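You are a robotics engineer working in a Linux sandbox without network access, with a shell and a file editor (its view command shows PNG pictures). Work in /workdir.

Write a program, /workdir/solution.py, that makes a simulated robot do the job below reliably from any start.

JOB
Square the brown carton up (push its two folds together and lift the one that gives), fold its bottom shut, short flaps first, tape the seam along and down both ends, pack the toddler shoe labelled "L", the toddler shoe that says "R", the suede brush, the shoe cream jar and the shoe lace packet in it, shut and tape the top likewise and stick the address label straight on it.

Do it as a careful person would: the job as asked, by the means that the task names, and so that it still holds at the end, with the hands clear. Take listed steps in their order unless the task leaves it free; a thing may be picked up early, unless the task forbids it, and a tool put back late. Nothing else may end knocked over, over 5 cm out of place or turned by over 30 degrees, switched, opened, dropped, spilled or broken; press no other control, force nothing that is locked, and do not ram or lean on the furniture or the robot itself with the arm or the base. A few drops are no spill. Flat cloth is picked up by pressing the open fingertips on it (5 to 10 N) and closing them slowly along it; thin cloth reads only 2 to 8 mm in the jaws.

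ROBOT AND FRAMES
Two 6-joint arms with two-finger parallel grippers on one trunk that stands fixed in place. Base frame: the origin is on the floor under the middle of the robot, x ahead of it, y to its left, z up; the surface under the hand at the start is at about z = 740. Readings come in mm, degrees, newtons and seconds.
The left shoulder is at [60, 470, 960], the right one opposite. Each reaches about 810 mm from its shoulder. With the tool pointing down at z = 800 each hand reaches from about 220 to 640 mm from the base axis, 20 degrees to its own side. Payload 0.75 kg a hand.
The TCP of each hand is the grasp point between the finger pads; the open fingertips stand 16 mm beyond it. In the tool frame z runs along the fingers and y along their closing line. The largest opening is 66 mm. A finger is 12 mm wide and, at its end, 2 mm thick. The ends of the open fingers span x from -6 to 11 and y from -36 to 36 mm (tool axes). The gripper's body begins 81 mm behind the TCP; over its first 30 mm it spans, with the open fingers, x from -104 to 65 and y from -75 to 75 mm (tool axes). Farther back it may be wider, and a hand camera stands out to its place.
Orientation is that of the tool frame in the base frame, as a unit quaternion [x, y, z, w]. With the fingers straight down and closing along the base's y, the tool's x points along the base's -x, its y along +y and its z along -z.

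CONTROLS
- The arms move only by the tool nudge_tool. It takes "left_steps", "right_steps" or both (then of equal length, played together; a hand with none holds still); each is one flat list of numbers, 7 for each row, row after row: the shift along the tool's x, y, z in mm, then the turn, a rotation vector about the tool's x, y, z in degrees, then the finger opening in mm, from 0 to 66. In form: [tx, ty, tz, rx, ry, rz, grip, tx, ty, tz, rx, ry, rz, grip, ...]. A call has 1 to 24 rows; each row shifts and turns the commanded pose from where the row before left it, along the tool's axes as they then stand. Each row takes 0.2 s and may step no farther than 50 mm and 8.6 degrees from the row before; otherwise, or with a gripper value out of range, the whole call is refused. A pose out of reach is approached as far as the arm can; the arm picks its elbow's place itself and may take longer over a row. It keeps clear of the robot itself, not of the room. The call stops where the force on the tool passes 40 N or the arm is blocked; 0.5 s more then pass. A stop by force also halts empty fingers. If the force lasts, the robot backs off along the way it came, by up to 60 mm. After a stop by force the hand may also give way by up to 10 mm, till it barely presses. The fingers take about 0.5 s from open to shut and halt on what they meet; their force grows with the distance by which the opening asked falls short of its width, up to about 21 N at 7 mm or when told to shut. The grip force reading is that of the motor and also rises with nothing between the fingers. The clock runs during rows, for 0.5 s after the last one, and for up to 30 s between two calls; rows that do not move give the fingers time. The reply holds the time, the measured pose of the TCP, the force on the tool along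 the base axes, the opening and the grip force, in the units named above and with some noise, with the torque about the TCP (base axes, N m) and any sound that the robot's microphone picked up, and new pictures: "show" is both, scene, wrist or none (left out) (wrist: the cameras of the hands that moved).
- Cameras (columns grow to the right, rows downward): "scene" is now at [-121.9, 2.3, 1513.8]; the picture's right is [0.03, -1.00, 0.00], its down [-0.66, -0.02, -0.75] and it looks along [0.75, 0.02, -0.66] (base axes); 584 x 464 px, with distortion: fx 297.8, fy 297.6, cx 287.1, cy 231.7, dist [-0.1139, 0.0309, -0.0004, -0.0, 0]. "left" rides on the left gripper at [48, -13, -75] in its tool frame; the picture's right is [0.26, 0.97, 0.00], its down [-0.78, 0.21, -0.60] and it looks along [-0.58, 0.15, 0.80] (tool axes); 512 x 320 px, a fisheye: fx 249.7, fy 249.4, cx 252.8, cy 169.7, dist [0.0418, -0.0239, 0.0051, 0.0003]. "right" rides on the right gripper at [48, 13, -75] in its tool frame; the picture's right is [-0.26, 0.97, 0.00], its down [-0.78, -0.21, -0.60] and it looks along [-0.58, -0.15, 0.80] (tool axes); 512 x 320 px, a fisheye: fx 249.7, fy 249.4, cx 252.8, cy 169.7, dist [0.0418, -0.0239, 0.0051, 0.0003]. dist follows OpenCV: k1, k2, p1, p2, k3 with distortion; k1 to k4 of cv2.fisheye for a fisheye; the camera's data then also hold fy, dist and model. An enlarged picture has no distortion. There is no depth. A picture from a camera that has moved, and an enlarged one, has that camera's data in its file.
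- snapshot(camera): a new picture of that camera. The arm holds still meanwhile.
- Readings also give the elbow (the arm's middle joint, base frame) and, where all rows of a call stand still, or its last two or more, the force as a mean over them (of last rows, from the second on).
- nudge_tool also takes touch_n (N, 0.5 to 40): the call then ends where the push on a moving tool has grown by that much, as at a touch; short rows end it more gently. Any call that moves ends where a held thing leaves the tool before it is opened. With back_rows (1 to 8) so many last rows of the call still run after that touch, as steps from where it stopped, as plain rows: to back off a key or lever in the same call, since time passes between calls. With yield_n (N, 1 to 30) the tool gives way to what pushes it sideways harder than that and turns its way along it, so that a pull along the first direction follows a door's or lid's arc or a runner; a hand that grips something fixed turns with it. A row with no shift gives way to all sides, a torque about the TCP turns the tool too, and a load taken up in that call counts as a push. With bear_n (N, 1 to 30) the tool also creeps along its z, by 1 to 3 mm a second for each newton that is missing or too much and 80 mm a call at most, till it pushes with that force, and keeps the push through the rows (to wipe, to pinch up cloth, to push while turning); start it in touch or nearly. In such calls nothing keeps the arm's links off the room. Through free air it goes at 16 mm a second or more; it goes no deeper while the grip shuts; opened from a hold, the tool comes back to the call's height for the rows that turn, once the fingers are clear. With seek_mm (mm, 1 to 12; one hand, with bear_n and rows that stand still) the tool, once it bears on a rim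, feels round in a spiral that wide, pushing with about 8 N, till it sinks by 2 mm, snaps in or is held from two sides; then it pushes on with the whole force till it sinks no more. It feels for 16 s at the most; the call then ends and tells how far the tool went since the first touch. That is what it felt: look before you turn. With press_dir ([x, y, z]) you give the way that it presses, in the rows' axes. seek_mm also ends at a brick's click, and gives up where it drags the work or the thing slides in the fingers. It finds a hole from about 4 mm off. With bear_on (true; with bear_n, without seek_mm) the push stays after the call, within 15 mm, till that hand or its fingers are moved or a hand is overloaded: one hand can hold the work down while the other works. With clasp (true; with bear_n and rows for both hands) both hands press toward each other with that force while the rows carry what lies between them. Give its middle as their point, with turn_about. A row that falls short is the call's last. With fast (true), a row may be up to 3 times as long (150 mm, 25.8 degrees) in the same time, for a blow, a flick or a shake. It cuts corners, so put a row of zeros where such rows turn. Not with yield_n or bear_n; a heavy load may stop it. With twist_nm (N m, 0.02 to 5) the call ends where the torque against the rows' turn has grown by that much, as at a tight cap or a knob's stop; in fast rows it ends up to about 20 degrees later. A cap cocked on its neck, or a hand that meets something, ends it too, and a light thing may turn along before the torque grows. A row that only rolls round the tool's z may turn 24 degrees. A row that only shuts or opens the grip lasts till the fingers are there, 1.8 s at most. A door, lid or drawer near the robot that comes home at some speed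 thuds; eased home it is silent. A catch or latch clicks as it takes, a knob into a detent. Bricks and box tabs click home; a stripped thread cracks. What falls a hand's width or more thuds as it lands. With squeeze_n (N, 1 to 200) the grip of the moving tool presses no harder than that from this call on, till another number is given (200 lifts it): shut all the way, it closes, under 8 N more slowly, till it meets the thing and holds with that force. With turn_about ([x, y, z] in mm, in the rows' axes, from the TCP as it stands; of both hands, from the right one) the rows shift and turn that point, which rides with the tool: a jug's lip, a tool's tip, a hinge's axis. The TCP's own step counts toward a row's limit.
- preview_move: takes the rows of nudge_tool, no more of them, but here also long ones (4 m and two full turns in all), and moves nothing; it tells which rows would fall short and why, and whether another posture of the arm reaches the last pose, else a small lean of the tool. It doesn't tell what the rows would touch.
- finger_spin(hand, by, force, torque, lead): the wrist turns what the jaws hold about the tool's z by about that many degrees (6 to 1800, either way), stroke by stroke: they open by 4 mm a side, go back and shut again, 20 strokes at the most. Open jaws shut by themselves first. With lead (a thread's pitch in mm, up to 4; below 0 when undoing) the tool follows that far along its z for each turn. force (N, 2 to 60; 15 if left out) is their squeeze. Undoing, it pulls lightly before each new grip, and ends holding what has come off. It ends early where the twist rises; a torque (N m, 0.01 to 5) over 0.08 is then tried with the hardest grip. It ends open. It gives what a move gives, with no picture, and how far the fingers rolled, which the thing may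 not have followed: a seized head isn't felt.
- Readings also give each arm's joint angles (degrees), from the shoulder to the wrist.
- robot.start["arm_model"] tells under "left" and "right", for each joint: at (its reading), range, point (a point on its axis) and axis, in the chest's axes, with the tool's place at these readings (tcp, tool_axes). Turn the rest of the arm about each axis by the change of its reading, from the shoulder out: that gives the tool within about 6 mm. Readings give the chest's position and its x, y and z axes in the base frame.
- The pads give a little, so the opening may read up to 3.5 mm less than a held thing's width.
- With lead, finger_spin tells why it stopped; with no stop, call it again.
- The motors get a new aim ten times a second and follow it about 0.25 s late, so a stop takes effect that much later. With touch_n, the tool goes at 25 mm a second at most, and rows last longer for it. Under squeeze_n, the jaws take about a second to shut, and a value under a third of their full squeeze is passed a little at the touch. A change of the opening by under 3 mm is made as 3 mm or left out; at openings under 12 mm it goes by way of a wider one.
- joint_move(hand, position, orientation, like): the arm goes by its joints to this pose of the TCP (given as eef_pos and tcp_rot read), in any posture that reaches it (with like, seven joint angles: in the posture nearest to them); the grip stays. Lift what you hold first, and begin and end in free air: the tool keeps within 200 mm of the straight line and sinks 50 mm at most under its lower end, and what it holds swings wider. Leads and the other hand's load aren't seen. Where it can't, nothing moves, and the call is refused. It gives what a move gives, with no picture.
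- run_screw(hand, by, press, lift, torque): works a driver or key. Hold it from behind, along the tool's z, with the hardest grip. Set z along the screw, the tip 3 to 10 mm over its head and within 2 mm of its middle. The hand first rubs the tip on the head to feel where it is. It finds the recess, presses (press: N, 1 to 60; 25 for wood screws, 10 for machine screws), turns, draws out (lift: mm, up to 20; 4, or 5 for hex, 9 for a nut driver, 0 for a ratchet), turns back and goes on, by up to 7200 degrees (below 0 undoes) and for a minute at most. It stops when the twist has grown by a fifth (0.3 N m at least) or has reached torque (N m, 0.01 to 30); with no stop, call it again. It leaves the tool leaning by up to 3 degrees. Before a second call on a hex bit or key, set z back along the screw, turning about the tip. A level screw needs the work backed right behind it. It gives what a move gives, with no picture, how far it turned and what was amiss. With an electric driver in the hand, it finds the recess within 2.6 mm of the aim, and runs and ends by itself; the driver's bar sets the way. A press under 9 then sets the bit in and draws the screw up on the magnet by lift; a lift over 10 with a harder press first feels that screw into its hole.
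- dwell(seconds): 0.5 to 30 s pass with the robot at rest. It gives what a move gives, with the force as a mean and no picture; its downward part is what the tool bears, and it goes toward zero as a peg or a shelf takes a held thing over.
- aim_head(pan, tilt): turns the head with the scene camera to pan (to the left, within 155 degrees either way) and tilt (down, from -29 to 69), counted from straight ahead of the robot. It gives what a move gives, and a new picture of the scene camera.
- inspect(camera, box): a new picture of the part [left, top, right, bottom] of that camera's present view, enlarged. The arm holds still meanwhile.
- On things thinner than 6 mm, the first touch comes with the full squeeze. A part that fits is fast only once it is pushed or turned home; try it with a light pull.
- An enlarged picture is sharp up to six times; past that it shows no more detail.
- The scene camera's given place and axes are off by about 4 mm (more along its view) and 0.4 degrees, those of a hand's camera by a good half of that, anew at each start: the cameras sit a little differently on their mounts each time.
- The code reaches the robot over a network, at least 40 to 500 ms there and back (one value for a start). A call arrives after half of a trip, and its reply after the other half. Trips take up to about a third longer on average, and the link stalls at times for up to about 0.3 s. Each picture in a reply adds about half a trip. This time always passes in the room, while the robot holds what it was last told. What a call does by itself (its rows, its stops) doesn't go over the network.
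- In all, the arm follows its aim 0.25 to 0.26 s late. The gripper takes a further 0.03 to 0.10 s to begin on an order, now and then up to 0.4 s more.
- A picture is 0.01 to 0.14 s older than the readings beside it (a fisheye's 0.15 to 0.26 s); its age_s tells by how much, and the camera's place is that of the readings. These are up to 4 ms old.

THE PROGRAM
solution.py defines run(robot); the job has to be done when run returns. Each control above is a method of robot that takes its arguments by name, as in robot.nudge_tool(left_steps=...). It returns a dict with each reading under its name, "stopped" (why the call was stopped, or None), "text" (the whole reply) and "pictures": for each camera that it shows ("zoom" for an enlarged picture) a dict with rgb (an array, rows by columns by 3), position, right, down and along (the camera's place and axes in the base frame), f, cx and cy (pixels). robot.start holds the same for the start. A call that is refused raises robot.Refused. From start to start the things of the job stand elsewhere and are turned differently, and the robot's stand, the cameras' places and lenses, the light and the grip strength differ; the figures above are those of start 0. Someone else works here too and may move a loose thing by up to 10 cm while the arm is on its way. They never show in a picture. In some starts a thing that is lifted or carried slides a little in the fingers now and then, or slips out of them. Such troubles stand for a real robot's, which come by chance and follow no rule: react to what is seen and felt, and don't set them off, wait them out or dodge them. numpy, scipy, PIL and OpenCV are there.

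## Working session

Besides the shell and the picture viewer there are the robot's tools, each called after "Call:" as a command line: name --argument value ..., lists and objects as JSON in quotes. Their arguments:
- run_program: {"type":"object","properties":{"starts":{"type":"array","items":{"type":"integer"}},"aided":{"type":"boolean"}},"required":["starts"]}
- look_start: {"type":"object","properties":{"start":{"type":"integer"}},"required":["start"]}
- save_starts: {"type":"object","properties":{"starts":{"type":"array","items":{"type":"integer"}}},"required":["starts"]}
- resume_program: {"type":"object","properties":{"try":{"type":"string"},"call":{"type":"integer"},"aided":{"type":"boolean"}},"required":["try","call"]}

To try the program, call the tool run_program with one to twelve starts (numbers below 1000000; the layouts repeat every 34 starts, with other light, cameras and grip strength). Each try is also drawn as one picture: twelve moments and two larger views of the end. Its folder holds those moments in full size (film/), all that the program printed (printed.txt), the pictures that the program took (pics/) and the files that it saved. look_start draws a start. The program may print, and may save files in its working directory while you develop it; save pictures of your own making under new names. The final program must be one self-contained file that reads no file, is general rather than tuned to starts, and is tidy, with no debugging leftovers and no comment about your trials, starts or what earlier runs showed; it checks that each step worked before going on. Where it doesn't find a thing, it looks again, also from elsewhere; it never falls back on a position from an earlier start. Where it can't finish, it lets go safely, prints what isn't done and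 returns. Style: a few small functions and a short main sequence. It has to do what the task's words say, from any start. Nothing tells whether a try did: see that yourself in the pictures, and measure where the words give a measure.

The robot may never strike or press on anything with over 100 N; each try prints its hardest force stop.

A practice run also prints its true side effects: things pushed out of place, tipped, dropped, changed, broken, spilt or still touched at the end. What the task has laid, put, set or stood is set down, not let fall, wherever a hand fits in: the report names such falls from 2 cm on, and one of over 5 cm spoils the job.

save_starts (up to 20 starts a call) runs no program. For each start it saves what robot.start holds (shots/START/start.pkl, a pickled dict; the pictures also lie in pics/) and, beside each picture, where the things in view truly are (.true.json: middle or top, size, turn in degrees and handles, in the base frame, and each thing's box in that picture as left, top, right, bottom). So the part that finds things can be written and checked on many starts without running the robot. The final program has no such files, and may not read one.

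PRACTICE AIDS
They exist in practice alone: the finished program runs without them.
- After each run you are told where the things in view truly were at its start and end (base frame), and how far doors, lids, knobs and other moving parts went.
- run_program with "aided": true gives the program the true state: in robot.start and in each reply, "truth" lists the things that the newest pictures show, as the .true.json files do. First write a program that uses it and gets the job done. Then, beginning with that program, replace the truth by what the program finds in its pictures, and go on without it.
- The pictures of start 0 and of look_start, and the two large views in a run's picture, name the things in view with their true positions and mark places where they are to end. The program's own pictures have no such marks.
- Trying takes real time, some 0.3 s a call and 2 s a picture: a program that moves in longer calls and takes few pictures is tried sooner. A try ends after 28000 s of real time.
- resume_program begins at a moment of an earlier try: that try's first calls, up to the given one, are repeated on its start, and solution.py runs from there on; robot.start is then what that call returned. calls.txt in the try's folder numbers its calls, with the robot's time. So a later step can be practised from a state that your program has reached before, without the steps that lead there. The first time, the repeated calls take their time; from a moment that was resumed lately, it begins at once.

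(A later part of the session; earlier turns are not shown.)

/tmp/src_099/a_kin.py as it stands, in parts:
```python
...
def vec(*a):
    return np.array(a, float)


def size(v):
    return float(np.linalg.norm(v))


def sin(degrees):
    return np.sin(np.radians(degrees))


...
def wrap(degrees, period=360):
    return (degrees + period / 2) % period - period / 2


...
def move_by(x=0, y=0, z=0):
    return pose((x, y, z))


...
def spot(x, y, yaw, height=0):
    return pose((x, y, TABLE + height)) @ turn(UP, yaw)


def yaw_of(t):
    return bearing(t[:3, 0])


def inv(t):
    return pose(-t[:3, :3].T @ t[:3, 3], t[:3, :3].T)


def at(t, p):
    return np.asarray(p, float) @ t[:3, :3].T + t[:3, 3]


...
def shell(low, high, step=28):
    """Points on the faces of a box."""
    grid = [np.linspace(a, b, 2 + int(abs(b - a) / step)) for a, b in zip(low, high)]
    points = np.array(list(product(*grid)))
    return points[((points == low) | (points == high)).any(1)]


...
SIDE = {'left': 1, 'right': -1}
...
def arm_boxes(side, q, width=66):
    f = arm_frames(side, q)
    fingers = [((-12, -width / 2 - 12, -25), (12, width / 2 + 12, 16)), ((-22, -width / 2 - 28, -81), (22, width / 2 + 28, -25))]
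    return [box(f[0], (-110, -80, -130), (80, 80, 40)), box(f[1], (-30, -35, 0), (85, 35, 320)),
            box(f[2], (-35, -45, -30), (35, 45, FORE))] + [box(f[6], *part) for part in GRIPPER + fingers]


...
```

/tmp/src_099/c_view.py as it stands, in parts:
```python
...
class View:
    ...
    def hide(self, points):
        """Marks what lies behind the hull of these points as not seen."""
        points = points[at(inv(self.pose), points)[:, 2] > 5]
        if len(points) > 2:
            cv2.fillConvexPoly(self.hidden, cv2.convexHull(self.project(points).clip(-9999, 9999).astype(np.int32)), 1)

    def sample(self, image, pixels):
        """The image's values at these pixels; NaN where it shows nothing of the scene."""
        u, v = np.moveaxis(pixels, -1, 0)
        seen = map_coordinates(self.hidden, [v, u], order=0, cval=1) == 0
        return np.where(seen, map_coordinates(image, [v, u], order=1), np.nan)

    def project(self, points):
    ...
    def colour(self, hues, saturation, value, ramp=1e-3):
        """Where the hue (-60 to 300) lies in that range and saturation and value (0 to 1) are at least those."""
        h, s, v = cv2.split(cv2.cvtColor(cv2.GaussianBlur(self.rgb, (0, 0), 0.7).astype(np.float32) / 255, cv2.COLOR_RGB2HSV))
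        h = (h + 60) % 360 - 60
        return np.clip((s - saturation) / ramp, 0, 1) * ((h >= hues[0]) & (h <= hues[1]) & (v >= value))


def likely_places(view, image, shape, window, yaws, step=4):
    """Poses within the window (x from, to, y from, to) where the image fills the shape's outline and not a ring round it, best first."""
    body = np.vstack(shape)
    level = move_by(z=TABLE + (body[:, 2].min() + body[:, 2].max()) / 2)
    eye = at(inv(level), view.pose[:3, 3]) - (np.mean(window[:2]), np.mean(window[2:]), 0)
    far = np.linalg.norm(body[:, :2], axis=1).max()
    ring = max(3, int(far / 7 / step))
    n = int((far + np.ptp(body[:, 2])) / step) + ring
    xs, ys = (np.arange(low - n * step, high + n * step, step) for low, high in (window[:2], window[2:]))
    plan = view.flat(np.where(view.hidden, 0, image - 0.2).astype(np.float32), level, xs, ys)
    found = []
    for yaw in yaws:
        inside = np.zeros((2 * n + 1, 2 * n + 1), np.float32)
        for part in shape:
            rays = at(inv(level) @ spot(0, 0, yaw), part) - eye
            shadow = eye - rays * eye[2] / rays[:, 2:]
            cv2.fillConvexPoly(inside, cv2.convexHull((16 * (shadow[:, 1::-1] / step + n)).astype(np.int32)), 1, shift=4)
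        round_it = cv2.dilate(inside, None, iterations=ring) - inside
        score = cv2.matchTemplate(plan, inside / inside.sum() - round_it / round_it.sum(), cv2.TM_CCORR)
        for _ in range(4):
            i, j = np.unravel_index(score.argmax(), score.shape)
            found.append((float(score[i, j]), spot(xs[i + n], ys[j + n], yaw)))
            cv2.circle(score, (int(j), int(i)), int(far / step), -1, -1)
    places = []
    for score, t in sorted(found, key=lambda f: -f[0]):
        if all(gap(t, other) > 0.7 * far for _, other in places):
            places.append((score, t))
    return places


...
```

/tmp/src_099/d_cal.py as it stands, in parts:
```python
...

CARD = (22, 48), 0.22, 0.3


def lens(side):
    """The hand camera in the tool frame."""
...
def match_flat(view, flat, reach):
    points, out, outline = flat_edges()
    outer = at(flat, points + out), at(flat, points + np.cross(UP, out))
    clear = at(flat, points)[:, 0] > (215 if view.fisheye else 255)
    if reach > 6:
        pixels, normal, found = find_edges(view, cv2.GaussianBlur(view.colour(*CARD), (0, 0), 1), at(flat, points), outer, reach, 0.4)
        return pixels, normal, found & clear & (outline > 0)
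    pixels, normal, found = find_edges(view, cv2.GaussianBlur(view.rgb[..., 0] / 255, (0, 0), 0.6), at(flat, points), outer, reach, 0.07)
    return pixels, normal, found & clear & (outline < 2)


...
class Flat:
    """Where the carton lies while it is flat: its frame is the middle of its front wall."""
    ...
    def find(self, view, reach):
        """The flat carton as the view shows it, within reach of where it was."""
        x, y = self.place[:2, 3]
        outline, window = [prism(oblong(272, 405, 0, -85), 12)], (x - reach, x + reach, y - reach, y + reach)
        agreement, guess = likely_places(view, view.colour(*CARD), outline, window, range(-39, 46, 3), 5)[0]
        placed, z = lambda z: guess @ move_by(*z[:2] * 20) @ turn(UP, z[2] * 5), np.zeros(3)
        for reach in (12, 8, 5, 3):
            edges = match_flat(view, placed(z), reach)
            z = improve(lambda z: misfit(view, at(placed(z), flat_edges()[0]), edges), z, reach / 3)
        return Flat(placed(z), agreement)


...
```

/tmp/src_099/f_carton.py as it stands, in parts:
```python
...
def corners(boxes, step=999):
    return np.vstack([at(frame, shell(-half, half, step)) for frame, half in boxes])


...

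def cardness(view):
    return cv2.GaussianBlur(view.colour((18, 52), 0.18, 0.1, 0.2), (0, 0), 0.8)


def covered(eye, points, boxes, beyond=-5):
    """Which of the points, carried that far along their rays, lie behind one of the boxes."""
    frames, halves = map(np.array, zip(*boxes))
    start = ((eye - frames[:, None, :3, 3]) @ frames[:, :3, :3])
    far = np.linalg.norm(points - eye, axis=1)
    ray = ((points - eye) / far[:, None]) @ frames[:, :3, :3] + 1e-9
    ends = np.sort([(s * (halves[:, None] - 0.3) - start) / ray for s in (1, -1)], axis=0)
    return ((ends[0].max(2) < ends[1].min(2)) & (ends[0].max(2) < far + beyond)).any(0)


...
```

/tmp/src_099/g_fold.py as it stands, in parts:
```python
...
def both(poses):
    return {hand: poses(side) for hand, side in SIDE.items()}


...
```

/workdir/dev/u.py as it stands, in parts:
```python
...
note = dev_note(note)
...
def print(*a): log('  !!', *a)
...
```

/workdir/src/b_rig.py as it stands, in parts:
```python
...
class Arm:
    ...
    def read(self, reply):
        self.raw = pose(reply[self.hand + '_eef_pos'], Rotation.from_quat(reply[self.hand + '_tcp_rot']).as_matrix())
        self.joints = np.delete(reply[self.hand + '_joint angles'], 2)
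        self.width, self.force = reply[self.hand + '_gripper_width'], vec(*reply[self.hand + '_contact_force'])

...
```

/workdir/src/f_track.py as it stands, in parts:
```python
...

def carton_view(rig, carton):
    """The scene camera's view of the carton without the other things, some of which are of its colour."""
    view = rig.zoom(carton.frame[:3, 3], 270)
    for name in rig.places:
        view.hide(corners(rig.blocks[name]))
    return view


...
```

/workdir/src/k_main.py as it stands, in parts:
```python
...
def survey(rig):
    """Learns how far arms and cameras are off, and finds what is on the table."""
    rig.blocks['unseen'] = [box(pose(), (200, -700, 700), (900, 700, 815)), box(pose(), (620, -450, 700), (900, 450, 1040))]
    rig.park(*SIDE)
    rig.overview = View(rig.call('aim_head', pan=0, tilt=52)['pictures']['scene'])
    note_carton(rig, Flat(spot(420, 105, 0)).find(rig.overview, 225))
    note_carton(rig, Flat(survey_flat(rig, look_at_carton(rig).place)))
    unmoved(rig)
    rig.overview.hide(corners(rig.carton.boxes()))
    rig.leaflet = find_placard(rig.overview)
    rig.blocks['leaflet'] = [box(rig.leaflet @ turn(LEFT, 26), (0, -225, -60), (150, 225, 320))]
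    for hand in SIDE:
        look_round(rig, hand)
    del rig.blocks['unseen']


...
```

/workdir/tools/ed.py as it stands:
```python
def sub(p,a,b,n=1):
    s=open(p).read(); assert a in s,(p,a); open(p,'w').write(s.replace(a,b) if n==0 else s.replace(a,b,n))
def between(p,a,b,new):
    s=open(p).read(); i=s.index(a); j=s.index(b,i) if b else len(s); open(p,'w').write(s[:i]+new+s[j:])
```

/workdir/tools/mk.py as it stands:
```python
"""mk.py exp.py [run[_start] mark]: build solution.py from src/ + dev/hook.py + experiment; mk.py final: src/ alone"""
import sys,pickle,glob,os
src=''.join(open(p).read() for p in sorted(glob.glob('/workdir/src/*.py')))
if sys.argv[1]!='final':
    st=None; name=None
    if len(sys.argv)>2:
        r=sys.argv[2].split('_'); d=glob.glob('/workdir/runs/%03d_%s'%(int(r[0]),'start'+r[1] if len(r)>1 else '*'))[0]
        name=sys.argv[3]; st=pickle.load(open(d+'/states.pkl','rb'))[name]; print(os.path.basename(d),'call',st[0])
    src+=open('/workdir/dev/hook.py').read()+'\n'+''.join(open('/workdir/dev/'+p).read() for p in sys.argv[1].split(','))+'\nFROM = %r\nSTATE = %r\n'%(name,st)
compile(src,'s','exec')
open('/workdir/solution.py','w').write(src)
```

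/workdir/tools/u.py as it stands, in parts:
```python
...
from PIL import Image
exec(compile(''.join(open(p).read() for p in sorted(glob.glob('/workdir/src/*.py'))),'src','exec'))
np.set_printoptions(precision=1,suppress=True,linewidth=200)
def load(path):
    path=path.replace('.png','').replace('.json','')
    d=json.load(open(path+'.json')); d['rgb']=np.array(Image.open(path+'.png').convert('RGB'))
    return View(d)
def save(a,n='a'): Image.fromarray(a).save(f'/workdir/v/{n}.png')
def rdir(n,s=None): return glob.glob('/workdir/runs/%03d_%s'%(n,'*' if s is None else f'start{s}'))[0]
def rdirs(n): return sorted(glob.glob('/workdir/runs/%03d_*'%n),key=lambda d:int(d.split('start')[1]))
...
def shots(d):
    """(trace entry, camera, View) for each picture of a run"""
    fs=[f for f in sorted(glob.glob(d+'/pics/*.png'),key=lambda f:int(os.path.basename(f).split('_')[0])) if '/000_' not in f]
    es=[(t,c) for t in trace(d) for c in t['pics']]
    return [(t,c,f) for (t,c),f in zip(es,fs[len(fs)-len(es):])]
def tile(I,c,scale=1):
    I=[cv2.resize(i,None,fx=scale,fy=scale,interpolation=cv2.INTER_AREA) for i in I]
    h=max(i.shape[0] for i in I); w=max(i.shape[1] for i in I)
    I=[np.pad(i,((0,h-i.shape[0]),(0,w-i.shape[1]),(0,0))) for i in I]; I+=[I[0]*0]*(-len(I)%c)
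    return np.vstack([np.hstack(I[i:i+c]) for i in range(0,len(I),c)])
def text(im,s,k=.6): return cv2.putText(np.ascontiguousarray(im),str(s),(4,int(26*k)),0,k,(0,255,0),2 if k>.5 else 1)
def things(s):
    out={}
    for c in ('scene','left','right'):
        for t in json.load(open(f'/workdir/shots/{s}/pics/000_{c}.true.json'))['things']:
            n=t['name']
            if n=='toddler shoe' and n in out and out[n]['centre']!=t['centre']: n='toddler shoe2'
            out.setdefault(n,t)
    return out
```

Call:
save_starts --starts '[1020,1021,1022,1023,1024,1025,1026,1027,1028,1029,1030,1031,1032,1033,1034,1035,1036,1037,1038,1039]'

```text
shots/1020: start.pkl, pics/000_scene.true.json, pics/000_right.true.json, pics/000_left.true.json
shots/1021: start.pkl, pics/000_scene.true.json, pics/000_right.true.json, pics/000_left.true.json
shots/1022: start.pkl, pics/000_scene.true.json, pics/000_right.true.json, pics/000_left.true.json
shots/1023: start.pkl, pics/000_scene.true.json, pics/000_right.true.json, pics/000_left.true.json
shots/1024: start.pkl, pics/000_scene.true.json, pics/000_right.true.json, pics/000_left.true.json
shots/1025: start.pkl, pics/000_scene.true.json, pics/000_right.true.json, pics/000_left.true.json
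shots/1026: start.pkl, pics/000_scene.true.json, pics/000_right.true.json, pics/000_left.true.json
shots/1027: start.pkl, pics/000_scene.true.json, pics/000_right.true.json, pics/000_left.true.json
shots/1028: start.pkl, pics/000_scene.true.json, pics/000_right.true.json, pics/000_left.true.json
shots/1029: start.pkl, pics/000_scene.true.json, pics/000_right.true.json, pics/000_left.true.json
shots/1030: start.pkl, pics/000_scene.true.json, pics/000_right.true.json, pics/000_left.true.json
shots/1031: start.pkl, pics/000_scene.true.json, pics/000_right.true.json, pics/000_left.true.json
shots/1032: start.pkl, pics/000_scene.true.json, pics/000_right.true.json, pics/000_left.true.json
shots/1033: start.pkl, pics/000_scene.true.json, pics/000_right.true.json, pics/000_left.true.json
shots/1034: start.pkl, pics/000_scene.true.json, pics/000_right.true.json, pics/000_left.true.json
shots/1035: start.pkl, pics/000_scene.true.json, pics/000_right.true.json, pics/000_left.true.json
shots/1036: start.pkl, pics/000_scene.true.json, pics/000_right.true.json, pics/000_left.true.json
shots/1037: start.pkl, pics/000_scene.true.json, pics/000_right.true.json, pics/000_left.true.json
shots/1038: start.pkl, pics/000_scene.true.json, pics/000_right.true.json, pics/000_left.true.json
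shots/1039: start.pkl, pics/000_scene.true.json, pics/000_right.true.json, pics/000_left.true.json
```

Call:
save_starts --starts '[1040,1041,1042,1043,1044,1045,1046,1047,1048,1049,1050,1051,1052,1053,1054,1055,1056,1057,1058,146]'

```text
shots/1040: start.pkl, pics/000_scene.true.json, pics/000_right.true.json, pics/000_left.true.json
shots/1041: start.pkl, pics/000_scene.true.json, pics/000_right.true.json, pics/000_left.true.json
shots/1042: start.pkl, pics/000_scene.true.json, pics/000_right.true.json, pics/000_left.true.json
shots/1043: start.pkl, pics/000_scene.true.json, pics/000_right.true.json, pics/000_left.true.json
shots/1044: start.pkl, pics/000_scene.true.json, pics/000_right.true.json, pics/000_left.true.json
shots/1045: start.pkl, pics/000_scene.true.json, pics/000_right.true.json, pics/000_left.true.json
shots/1046: start.pkl, pics/000_scene.true.json, pics/000_right.true.json, pics/000_left.true.json
shots/1047: start.pkl, pics/000_scene.true.json, pics/000_right.true.json, pics/000_left.true.json
shots/1048: start.pkl, pics/000_scene.true.json, pics/000_right.true.json, pics/000_left.true.json
shots/1049: start.pkl, pics/000_scene.true.json, pics/000_right.true.json, pics/000_left.true.json
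shots/1050: start.pkl, pics/000_scene.true.json, pics/000_right.true.json, pics/000_left.true.json
shots/1051: start.pkl, pics/000_scene.true.json, pics/000_right.true.json, pics/000_left.true.json
shots/1052: start.pkl, pics/000_scene.true.json, pics/000_right.true.json, pics/000_left.true.json
shots/1053: start.pkl, pics/000_scene.true.json, pics/000_right.true.json, pics/000_left.true.json
shots/1054: start.pkl, pics/000_scene.true.json, pics/000_right.true.json, pics/000_left.true.json
shots/1055: start.pkl, pics/000_scene.true.json, pics/000_right.true.json, pics/000_left.true.json
shots/1056: start.pkl, pics/000_scene.true.json, pics/000_right.true.json, pics/000_left.true.json
shots/1057: start.pkl, pics/000_scene.true.json, pics/000_right.true.json, pics/000_left.true.json
shots/1058: start.pkl, pics/000_scene.true.json, pics/000_right.true.json, pics/000_left.true.json
shots/146: start.pkl, pics/000_scene.true.json, pics/000_right.true.json, pics/000_left.true.json
```

```bash
cd /workdir && cat > /tmp/st.py <<'E'
exec(open('/workdir/tools/u.py').read())
np.set_printoptions(precision=2)
S=sorted(int(s) for s in os.listdir('shots'))
rows=[]
for s in S:
    v=load(f'shots/{s}/pics/000_scene'); t=things(s)['brown carton']
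    if s==0: print(t)
    P=spot(*t['centre'][:2],t['yaw']+90-180*round((t['yaw']+90)/180))
    rgb=cv2.GaussianBlur(v.rgb,(0,0),.7).astype(np.float32)/255
    h,sa,val=cv2.split(cv2.cvtColor(rgb,cv2.COLOR_RGB2HSV))
    w=(rgb[...,0]-rgb[...,2])/(rgb[...,0]+rgb[...,2]+.02)
    pts=at(P,[(x,y,12) for x in np.linspace(-115,115,12) for y in np.linspace(-270,100,25)])
    ring=at(P,[(x,y,0) for x in np.linspace(-150,200,20) for y in np.linspace(-450,300,40) if abs(x)>150 or y<-310 or y>140])
    ring=ring[(ring[:,0]>250)&(ring[:,0]<640)]
    sm=lambda im,p:v.sample(im,v.project(p))
    ok=(sm(val,pts)>.3)&(sm(w,pts)>.02)
    tab=np.array([np.nanmedian(sm(rgb[...,c],ring)) for c in range(3)])
    rows.append((s,ok.mean(),*np.percentile(sm(sa,pts)[ok],(5,95)),*np.percentile(sm(h,pts)[ok],(5,95)),*np.percentile(sm(val,pts)[ok],(5,95)),*np.percentile(sm(w,pts)[ok],(5,95)),*np.nanpercentile(sm(w,ring),(15,50,70)),tab[1],tab[0]/tab[1],tab[2]/tab[1]))
rows=np.array(rows)
print('s ok S5 S95 h5 h95 v5 v95 w5 w95 | tw15 tw50 tw70 tG tR/G tB/G')
o=np.argsort(rows[:,2])
for r in rows[np.r_[o[:12],o[-6:]]]: print(' '.join('%.2f'%x if abs(x)<5 else '%d'%x for x in r))
print('min',rows.min(0)); print('max',rows.max(0))
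E
python3 /tmp/st.py
```

```text
Traceback (most recent call last):
  File "/tmp/st.py", line 6, in <module>
    v=load(f'shots/{s}/pics/000_scene'); t=things(s)['brown carton']
                                           ~~~~~~~~~^^^^^^^^^^^^^^^^
KeyError: 'brown carton'
```

```bash
cd /workdir && python3 - <<'E'
exec(open('/workdir/tools/u.py').read())
for k,t in things(1000).items():
    if 'carton' in k and 'flap' not in k: print(k,t)
E
```

```text
brown carton {'name': 'brown carton', 'centre': [441.0, 100.0, 742.0], 'size': [240.0, 101.0, 4.0], 'yaw': -90.0, 'tilt': 0, 'foot_top_z': [740.0, 743.0]}
brown carton inside {'name': 'brown carton inside', 'top': [396.0, 100.0, 828.0], 'size': [228.0, 158.0], 'yaw': -90.0}
brown carton back wall {'name': 'brown carton back wall', 'centre': [441.0, -70.0, 752.0], 'moves': 'turns', 'axis': [-1.0, 0.0, 0.0], 'pivot': [441.0, -190.0, 750.0], 'now': 178.0, 'shut_open': [90.0, 0.0], 'box': [279, 290, 366, 323]}
brown carton left wall {'name': 'brown carton left wall', 'centre': [441.0, 135.0, 749.0], 'moves': 'turns', 'axis': [-1.0, 0.0, 0.0], 'pivot': [441.0, 50.0, 750.0], 'now': 2.0, 'shut_open': [90.0, 0.0], 'box': [219, 291, 281, 319]}
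```

```bash
cd /workdir && sed -i "s/t=things(s)\['brown carton'\]/t=things(s).get('brown carton')\n    if t is None: print('none',s); continue/; s/    if s==0: print(t)//" /tmp/st.py && python3 /tmp/st.py
```

```text
none 0
none 5
none 9
none 14
none 18
none 19
none 24
none 28
none 29
none 33
none 1005
none 1014
none 1023
none 1025
none 1026
none 1027
none 1028
none 1031
none 1054
none 1055
s ok S5 S95 h5 h95 v5 v95 w5 w95 | tw15 tw50 tw70 tG tR/G tB/G
11 0.73 0.09 0.42 37 52 0.35 0.74 0.05 0.26 0.01 0.03 0.07 0.29 1.00 0.94
1021 0.99 0.10 0.27 43 51 0.68 0.86 0.05 0.15 -0.10 -0.03 0.01 0.39 1.03 0.94
1044 1.00 0.17 0.40 37 44 0.64 0.90 0.09 0.24 -0.02 0.03 0.05 0.31 1.15 0.89
146 1.00 0.19 0.39 31 39 0.51 0.87 0.10 0.24 -0.06 0.00 0.02 0.27 1.09 0.94
1050 0.99 0.20 0.38 34 39 0.65 0.84 0.11 0.23 -0.07 0.01 0.06 0.30 1.03 0.97
6 0.99 0.21 0.38 35 38 0.66 0.85 0.12 0.23 -0.02 0.02 0.06 0.32 1.11 0.89
1011 1.00 0.21 0.45 30 42 0.57 0.80 0.12 0.28 -0.09 0.04 0.05 0.25 1.08 0.91
1013 0.90 0.22 0.42 36 45 0.58 0.84 0.12 0.26 0.00 0.03 0.06 0.31 1.11 0.86
1056 0.99 0.22 0.33 42 45 0.67 0.78 0.12 0.20 -0.05 -0.03 -0.00 0.38 0.97 0.97
1034 0.95 0.23 0.38 37 41 0.49 0.72 0.13 0.23 -0.02 0.01 0.05 0.25 1.01 0.96
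1003 0.93 0.23 0.39 35 46 0.63 1.00 0.13 0.24 0.01 0.03 0.06 0.40 1.06 0.96
23 1.00 0.24 0.36 38 40 0.71 0.86 0.14 0.22 -0.02 0.01 0.07 0.36 1.08 0.95
15 1.00 0.46 0.52 30 32 0.57 0.67 0.29 0.35 0.05 0.11 0.16 0.24 1.09 0.85
1043 0.99 0.47 0.51 30 32 0.56 0.68 0.30 0.33 0.07 0.10 0.20 0.24 1.12 0.87
1041 0.98 0.47 0.52 31 34 0.51 0.66 0.30 0.34 0.08 0.10 0.11 0.22 1.09 0.84
4.00 1.00 0.49 0.56 28 35 0.53 0.75 0.32 0.38 0.11 0.15 0.17 0.22 1.22 0.83
1019 1.00 0.50 0.53 27 29 0.51 0.67 0.33 0.35 0.09 0.13 0.23 0.21 1.19 0.85
1051 0.99 0.50 0.53 30 31 0.41 0.50 0.33 0.35 0.07 0.11 0.12 0.18 1.08 0.86
min [ 1.    0.72  0.09  0.27 27.03 29.12  0.35  0.48  0.05  0.15 -0.1  -0.04 -0.01  0.16  0.97  0.72]
max [1058.      1.      0.5     0.56   43.41   52.78    0.77    1.      0.33    0.38    0.11    0.15    0.23    0.4     1.32    1.02]
```

```bash
cd /workdir && python3 - <<'E'
exec(open('/workdir/tools/u.py').read())
I=[text(load(f'shots/{s}/pics/000_scene').rgb[170:400,60:520].copy(),s) for s in (1021,1044,1050,11,1019,4,1003,1056)]
save(tile(I,2,1.2))
E
```

```text
(no output)
```

View /workdir/v/a.png

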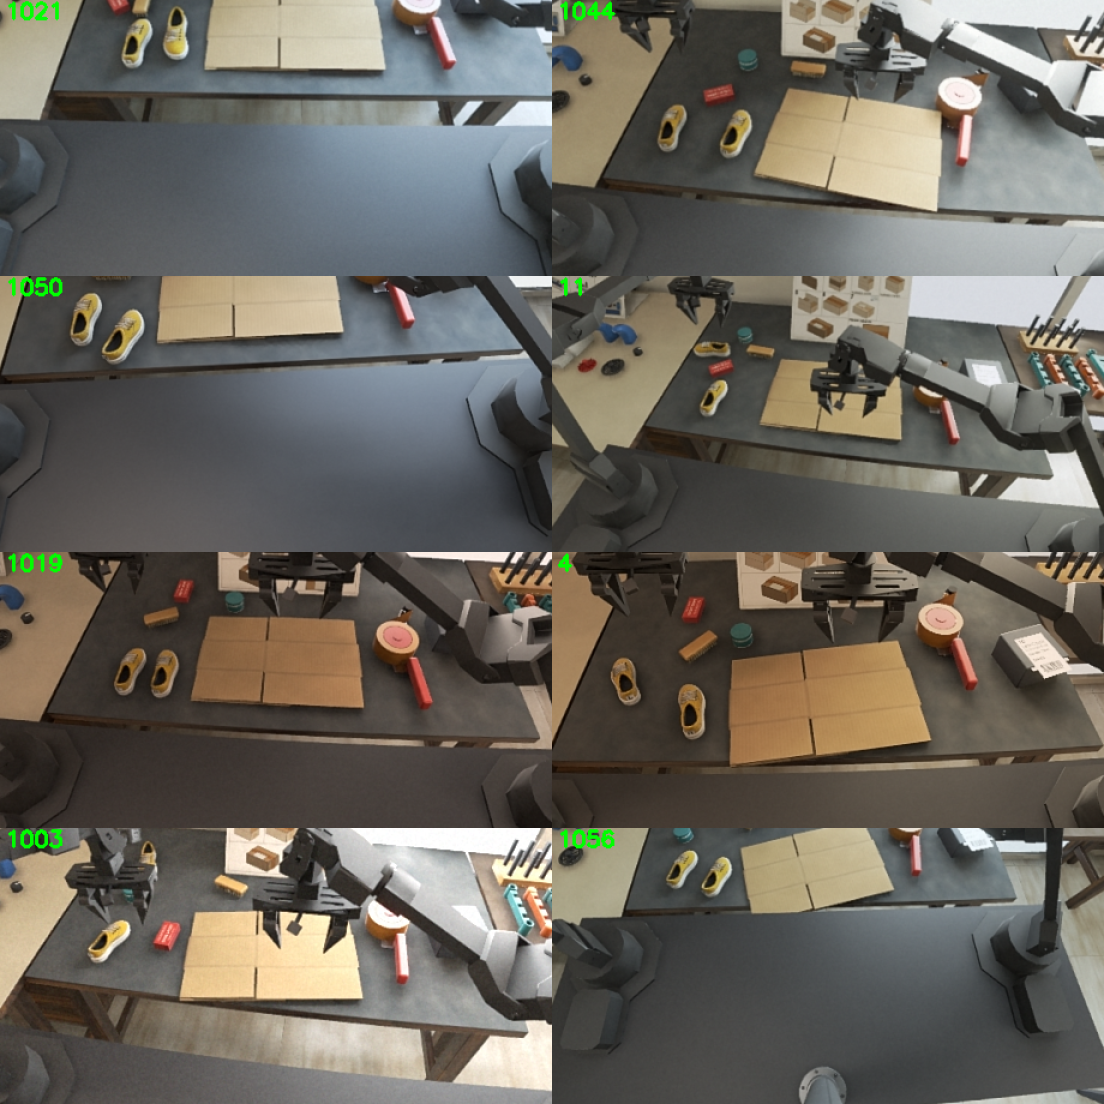

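```bash
cd /workdir && ls tools dev | tr '\n' ' '; echo; for d in runs/09[0-9]_* runs/10[0-5]_*; do a=$(grep -c "err \[" $d/log.txt 2>/dev/null); echo -n "$(basename $d | sed s/_start/:/)=$a "; done; cat tools/ed.py
```

```text
dev: base.py c12.py cal2.py d1.py e1.py e10.py e11.py e12.py e13.py e14.py e15.py e16.py e2.py e3.py e4.py e5.py e6.py e7.py e8.py e9.py hook.py j1.py j2.py j3.py j4.py j5.py j6.py j7.py j8.py k1.py k2.py kin.py m.py n1.py n2.py n3.py n4.py p1.py p2.py s1.py t.py tp.py u.py until.py x1.py x10.py x11.py x2.py x3.py x5.py x6.py x7.py x8.py x9.py  tools: b.py c1.py c10.py c11.py c12.py c2.py c3.py c4.py c5.py c6.py c7.py c8.py c9.py cal1.py cal2.py cal3.py cal4.py col.py col2.py colstat.py crop.py dry.py dry2.py dry3.py dry4.py ds.py e1.py e2.py ed.py gfit.py gh.py l.sh lay.py lc.py lg.sh m.sh mk.py mont.py sh.py side.py sq.py stiff.py stiff2.py t.py tr.py tv.py u.py w.py w2.py w3.py wp.py 
090:51=18 090:52=19 090:61=24 090:70=24 091:28=26 091:5=19 091:51=18 091:52=19 091:63=22 091:70=22 092:63=22 093:63=22 094:63=22 095:63= 096:63= 097:63= 098:63= 099:39=91 099:53=91 099:62=101 099:73=85 099:86=101 099:97=54 100:131=107 100:96=90 101:136=0 101:137=0 101:139=0 101:140=0 101:142=0 101:144=0 101:146=0 101:147=0 101:149=0 101:151=0 102:144=1 103:144=0 104:144=0 105:140=11 105:142=10 105:146=10 105:151=8 def sub(p,a,b,n=1):
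    s=open(p).read(); assert a in s,(p,a); open(p,'w').write(s.replace(a,b) if n==0 else s.replace(a,b,n))
def between(p,a,b,new):
    s=open(p).read(); i=s.index(a); j=s.index(b,i) if b else len(s); open(p,'w').write(s[:i]+new+s[j:])
```

```bash
cd /workdir && cp -r src /tmp/src_105 && python3 - <<'E'
exec(open('tools/ed.py').read())
between('src/f_carton.py','def cardness','def covered','')
sub('src/c_view.py','''def likely_places(''','''def cardness(view):
    """How brown each pixel is, on a scale from the picture's own greys to its browns: the light and its glare shift both."""
    r, _, b = cv2.split(cv2.GaussianBlur(view.rgb, (0, 0), 0.7) + np.float32(8))
    warmth = (r - b) / r
    card = np.median(warmth[r - b >= np.percentile(r - b, 92)])
    grey = min(np.percentile(warmth, 30), card / 2)
    return cv2.GaussianBlur(np.clip(2.2 * (warmth - grey) / (card - grey) - 0.55, 0, 1) * view.colour((16, 60), 0, 0.1), (0, 0), 0.8)


def likely_places(''')
sub('src/d_cal.py','''CARD = (22, 48), 0.22, 0.3


''','')
sub('src/d_cal.py','cv2.GaussianBlur(view.colour(*CARD), (0, 0), 1), at(flat, points), outer, reach, 0.4)','cardness(view), at(flat, points), outer, reach, 0.25)')
sub('src/d_cal.py','view.colour(*CARD), outline','cardness(view), outline')
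E
grep -n "ramp\|\.colour(" src/*.py
cat > /tmp/ev1.py <<'E'
import sys
SRC=sys.argv[1]
exec(open('/workdir/tools/u.py').read().replace('/workdir/src',SRC))
S=sorted(int(s) for s in os.listdir('/workdir/shots')); E=[]
for s in S:
    v=load(f'/workdir/shots/{s}/pics/000_scene'); t=things(s).get('brown carton')
    if t is None: continue
    st=pickle.load(open(f'/workdir/shots/{s}/start.pkl','rb'))
    for h in SIDE:
        for fr,half in arm_boxes(SIDE[h],np.delete(st[h+'_joint angles'],2),66): v.hide(at(fr,shell(-half-4,half+4,999)))
    P=spot(*t['centre'][:2],wrap(t['yaw']+90,180))
    f=Flat(spot(420,105,0)).find(v,225); d=inv(P)@f.place; e=np.r_[d[:2,3],yaw_of(d)]
    E.append(np.r_[e,f.agreement])
    if max(abs(e)/(14,14,2.5))>1 or f.agreement<.55: print(s,e,round(f.agreement,2))
E=np.array(E); print(len(E),np.median(E,0),np.std(E,0),'%.2f'%E[:,3].min())
E
python3 /tmp/ev1.py /tmp/src_105; python3 /tmp/ev1.py /workdir/src
```

```text
src/c_view.py:47:    def colour(self, hues, saturation, value, ramp=1e-3):
src/c_view.py:51:        return np.clip((s - saturation) / ramp, 0, 1) * ((h >= hues[0]) & (h <= hues[1]) & (v >= value))
src/c_view.py:60:    return cv2.GaussianBlur(np.clip(2.2 * (warmth - grey) / (card - grey) - 0.55, 0, 1) * view.colour((16, 60), 0, 0.1), (0, 0), 0.8)
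src/e_things.py:78:    red, teal = view.colour((-30, 17), 0.25, 0.1), view.colour((120, 220), 0.2, 0.1)
src/e_things.py:80:        return np.maximum(view.colour((-30, 45), 0.25, 0.2), 0.6 * apart), apart + view.rgb[..., 0] / 255
11 [-2.5  0.  -0.3] 0.51
1013 [51.4  2.3 -3.5] 0.67
1021 [-10.8 195.4   1.5] 0.2
1029 [-1.6 -1.5  0.3] 0.49
1044 [  0.5 101.3  -0.7] 0.66
74 [0.5 0.9 0.  0.8] [ 8.  25.5  0.5  0.1] 0.20
11 [-2.7  0.2 -0.2] 0.48
26 [-28.5  -1.3 -13.5] 0.57
1003 [-5.1  5.9 -0. ] 0.48
1029 [-1.7 -1.4  0.3] 0.41
1046 [-19.3 -11.   -7.7] 0.59
1049 [-1.7  2.2  0.7] 0.44
74 [ 0.1  0.  -0.   0.8] [6.5 4.6 1.8 0.1] 0.41
```

```bash
cd /workdir && cat > /tmp/v1.py <<'E'
exec(open('/workdir/tools/u.py').read())
I=[]
for s in map(int,sys.argv[1:]):
    v=load(f'shots/{s}/pics/000_scene')
    st=pickle.load(open(f'/workdir/shots/{s}/start.pkl','rb'))
    for h in SIDE:
        for fr,half in arm_boxes(SIDE[h],np.delete(st[h+'_joint angles'],2),66): v.hide(at(fr,shell(-half-4,half+4,999)))
    c=np.dstack([(255*cardness(v)).astype(np.uint8)]*3); c[v.hidden>0,2]=150
    u,w=v.project(vec(450,0,740))[0].astype(int); sl=np.s_[max(0,w-110):w+90,max(0,u-220):u+220]
    I+=[text(v.rgb[sl].copy(),s),c[sl]]
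save(tile(I,2,1.1))
E
python3 /tmp/v1.py 26 1046 1021 4
```

```text
(no output)
```

View /workdir/v/a.png

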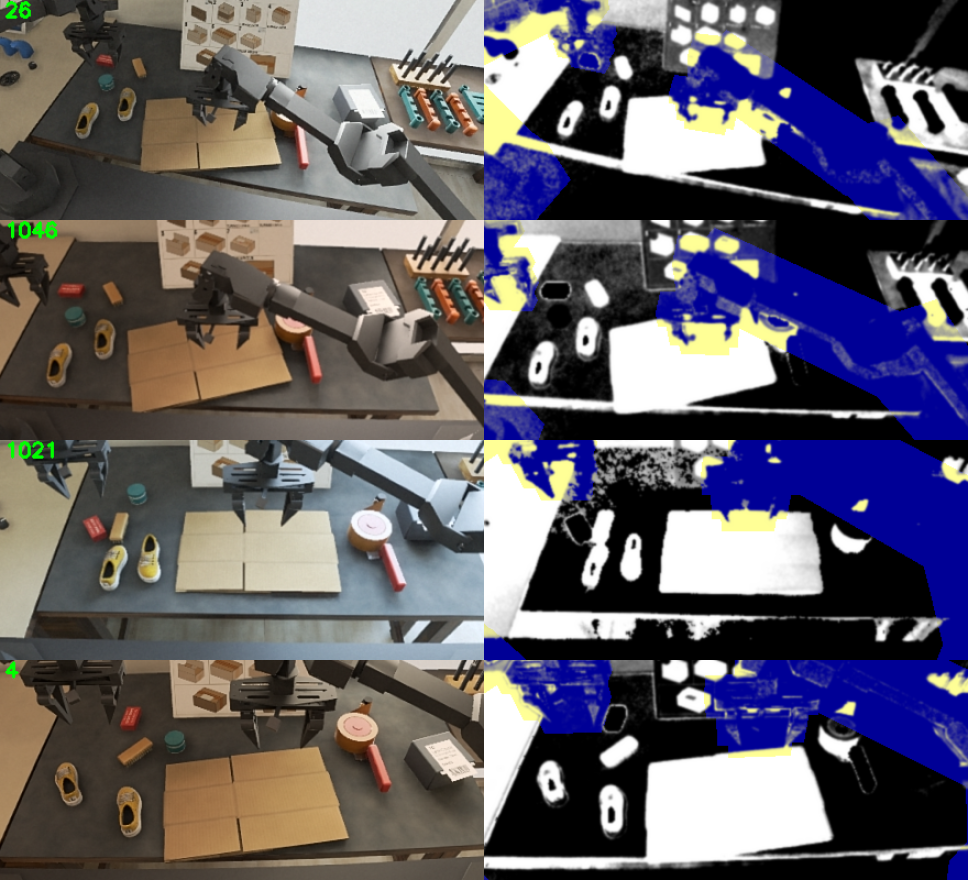

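```bash
cd /workdir && python3 - <<'E'
exec(open('tools/ed.py').read())
sub('src/c_view.py','def cardness(view):','def cardness(view, darkest=0.1):')
sub('src/c_view.py','''    grey = min(np.percentile(warmth, 30), card / 2)
    return cv2.GaussianBlur(np.clip(2.2 * (warmth - grey) / (card - grey) - 0.55, 0, 1) * view.colour((16, 60), 0, 0.1), (0, 0), 0.8)
''','''    grey = np.clip(np.percentile(warmth, 30), -0.1, card / 2)
    brown = np.interp(warmth, grey + (card - grey) * vec(0.25, 0.7), (0, 1))
    return cv2.GaussianBlur(brown * view.colour((16, 60), 0, darkest), (0, 0), 0.8)
''')
between('src/c_view.py','    def colour(','def cardness','''    def colour(self, hues, saturation, value):
        """Where the hue (-60 to 300) lies in that range and saturation and value (0 to 1) are at least those."""
        h, s, v = cv2.split(cv2.cvtColor(cv2.GaussianBlur(self.rgb, (0, 0), 0.7).astype(np.float32) / 255, cv2.COLOR_RGB2HSV))
        h = (h + 60) % 360 - 60
        return ((h >= hues[0]) & (h <= hues[1]) & (s >= saturation) & (v >= value)).astype(np.float32)


''')
sub('src/d_cal.py','cardness(view)','cardness(view, 0.3)',0)
E
python3 /tmp/ev1.py /workdir/src
cat > /tmp/ev2.py <<'E'
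"""ev2.py SRC runs: replays carton looks of aided runs"""
import sys
SRC=sys.argv[1]
exec(open('/workdir/tools/u.py').read().replace('/workdir/src',SRC))
def mkview(e,f):
    v=load(f); v.pose=v.given@e['rig'][0]
    class R: pass
    r=R(); r.places={}; r.blocks={}
    for n,p in e['places'].items(): note(r,n,p)
    for n in r.places: v.hide(corners(r.blocks[n]))
    for h,(z,s,m,j,w) in e['rig'][1].items():
        for fr,half in arm_boxes(SIDE[h],j+z,w): v.hide(at(fr,shell(-half-4,half+4,999)))
    return v
for run in sys.argv[2:]:
  for d in (rdirs(int(run)) if '_' not in run else [rdir(*map(int,run.split('_')))]):
    out=[]
    for e,c,f in shots(d):
        if e.get('tag')!='carton_view' or not {'look_at_carton','unmoved'}&set(e['at']): continue
        k=object.__new__(globals()[e['carton'][0]]); k.__dict__.update(e['carton'][1])
        fit=k.find(mkview(e,f),120)
        T={t['name'][13:]:t for t in e['r'].get('truth',[]) if t['name'].startswith('brown carton')}
        if '' in T:
            t=T['']; P=spot(*t['centre'][:2],yaw_of(fit.place)+wrap(t['yaw']+90-yaw_of(fit.place),180))
            P=P@move_by(86.7) if type(fit) is Carton and fit.attitude[2,2]>.5 else P
            dd=inv(P@move_by(y=85*sin(getattr(fit,'shear',0))))@fit.place
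        else: dd=inv(k.place)@fit.place
        out.append((type(fit) is Carton,fit.agreement,size(dd[:2,3]),abs(yaw_of(dd))))
        if out[-1][1]<.5 or out[-1][2]>9 and '' in T: print('    ',e['n'],e['step'],e['at'][-3:-2],'%.2f %.0f %.1f'%out[-1][1:])
    o=np.array(out)
    print(os.path.basename(d),*['| n %d a %.2f min %.2f d %.1f max %.1f yaw %.1f'%(len(x),x[:,1].mean(),x[:,1].min(),x[:,2].mean(),x[:,2].max(),x[:,3].max()) for x in (o[o[:,0]==0],o[o[:,0]==1]) if len(x)],flush=True)
E
(python3 /tmp/ev2.py /tmp/src_105 99 100 105_146 > /tmp/o1 2>&1 &  python3 /tmp/ev2.py /workdir/src 99 100 105_146 > /tmp/o2 2>&1; wait); cat /tmp/o1; echo; cat /tmp/o2
```

```text
11 [-2.5  0.  -0.3] 0.49
1029 [-1.6 -1.5  0.3] 0.48
74 [0.3 0.1 0.  0.8] [5.2 4.5 0.3 0.1] 0.48
099_start39 | n 3 a 0.91 min 0.88 d 5.1 max 8.9 yaw 0.2 | n 28 a 0.87 min 0.78 d 2.7 max 4.9 yaw 0.6
     4 survey ['carton_view'] 0.90 10 0.3
099_start53 | n 3 a 0.90 min 0.89 d 4.8 max 10.2 yaw 0.3 | n 25 a 0.87 min 0.79 d 2.5 max 4.0 yaw 1.0
     4 survey ['carton_view'] 0.93 9 0.5
     326 pack1 ['carton_view'] 0.58 121 87.7
     341 pack1 ['carton_view'] 0.65 121 87.5
     356 pack1 ['carton_view'] 0.58 121 87.5
     358 pack1 ['carton_view'] 0.59 120 88.0
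     372 pack1 ['carton_view'] 0.68 121 89.7
     386 pack1 ['carton_view'] 0.61 121 88.5
     388 pack1 ['carton_view'] 0.61 121 88.4
     403 pack1 ['carton_view'] 0.73 135 89.9
     417 pack1 ['carton_view'] 0.64 120 89.2
     419 pack1 ['carton_view'] 0.64 120 88.8
     434 pack1 ['carton_view'] 0.74 133 89.7
     449 pack1 ['carton_view'] 0.65 133 89.9
     451 pack1 ['carton_view'] 0.63 120 89.4
     466 pack1 ['carton_view'] 0.73 118 89.8
099_start62 | n 5 a 0.89 min 0.80 d 2.8 max 9.5 yaw 0.5 | n 31 a 0.74 min 0.58 d 57.2 max 134.6 yaw 89.9
099_start73 | n 3 a 0.92 min 0.89 d 4.4 max 8.4 yaw 0.1 | n 25 a 0.87 min 0.73 d 2.9 max 4.1 yaw 0.8
     4 survey ['carton_view'] 0.92 11 0.3
099_start86 | n 3 a 0.91 min 0.89 d 6.0 max 11.2 yaw 0.5 | n 29 a 0.84 min 0.73 d 4.0 max 5.1 yaw 0.8
     212 tape1 ['carton_view'] 0.46 4 0.2
     216 tape1 ['carton_view'] 0.46 4 0.2
     242 tape1 ['carton_view'] 0.45 8 2.1
     246 tape1 ['carton_view'] 0.44 8 2.2
099_start97 | n 5 a 0.84 min 0.79 d 3.5 max 3.9 yaw 0.3 | n 18 a 0.64 min 0.44 d 5.1 max 8.5 yaw 2.2
     4 survey ['carton_view'] 0.92 9 0.1
100_start96 | n 5 a 0.88 min 0.79 d 2.6 max 9.2 yaw 0.4 | n 26 a 0.85 min 0.73 d 1.1 max 3.7 yaw 0.8
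     82 square ['carton_view'] 0.66 24 8.9
100_start131 | n 11 a 0.83 min 0.66 d 5.3 max 23.8 yaw 8.9 | n 29 a 0.85 min 0.72 d 3.0 max 3.9 yaw 0.7
     59  ['carton_view'] 0.58 92 1.8
105_start146 | n 2 a 0.65 min 0.58 d 48.9 max 92.1 yaw 1.8

099_start39 | n 3 a 0.91 min 0.88 d 5.1 max 8.9 yaw 0.2 | n 28 a 0.87 min 0.78 d 2.5 max 5.1 yaw 0.7
     4 survey ['carton_view'] 0.90 10 0.3
099_start53 | n 3 a 0.90 min 0.89 d 4.8 max 10.2 yaw 0.3 | n 25 a 0.87 min 0.78 d 2.6 max 4.1 yaw 1.0
     4 survey ['carton_view'] 0.90 9 0.5
     326 pack1 ['carton_view'] 0.59 120 89.6
     341 pack1 ['carton_view'] 0.67 121 87.9
     356 pack1 ['carton_view'] 0.58 121 88.0
     358 pack1 ['carton_view'] 0.58 121 87.7
     372 pack1 ['carton_view'] 0.65 121 89.8
     386 pack1 ['carton_view'] 0.60 133 89.6
     388 pack1 ['carton_view'] 0.59 133 89.4
     403 pack1 ['carton_view'] 0.70 134 89.8
     417 pack1 ['carton_view'] 0.61 120 89.6
     419 pack1 ['carton_view'] 0.61 121 89.5
     434 pack1 ['carton_view'] 0.72 131 89.3
     449 pack1 ['carton_view'] 0.62 132 89.5
     451 pack1 ['carton_view'] 0.62 132 89.7
     466 pack1 ['carton_view'] 0.67 118 89.4
099_start62 | n 5 a 0.87 min 0.78 d 2.8 max 9.5 yaw 0.5 | n 31 a 0.73 min 0.58 d 58.2 max 133.8 yaw 89.8
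099_start73 | n 3 a 0.91 min 0.88 d 4.4 max 8.4 yaw 0.1 | n 25 a 0.87 min 0.74 d 2.9 max 4.2 yaw 0.8
     4 survey ['carton_view'] 0.93 11 0.4
099_start86 | n 3 a 0.92 min 0.89 d 6.0 max 11.2 yaw 0.5 | n 29 a 0.85 min 0.74 d 3.9 max 5.1 yaw 0.8
     212 tape1 ['carton_view'] 0.46 3 0.2
     216 tape1 ['carton_view'] 0.47 8 0.1
     242 tape1 ['carton_view'] 0.46 7 1.8
     246 tape1 ['carton_view'] 0.45 9 2.3
099_start97 | n 5 a 0.85 min 0.79 d 3.5 max 3.9 yaw 0.3 | n 18 a 0.66 min 0.45 d 5.1 max 8.6 yaw 2.3
     4 survey ['carton_view'] 0.91 9 0.1
100_start96 | n 5 a 0.87 min 0.78 d 2.6 max 9.2 yaw 0.4 | n 26 a 0.87 min 0.82 d 1.1 max 3.9 yaw 0.6
     82 square ['carton_view'] 0.65 19 6.5
100_start131 | n 11 a 0.83 min 0.65 d 4.8 max 18.9 yaw 6.5 | n 29 a 0.84 min 0.73 d 2.9 max 4.0 yaw 0.8
105_start146 | n 2 a 0.86 min 0.83 d 3.1 max 5.4 yaw 0.1
```

```bash
cd /workdir && cat dev/until.py && python3 tools/mk.py u.py,until.py
```

```text
UNTIL = 'home'
```

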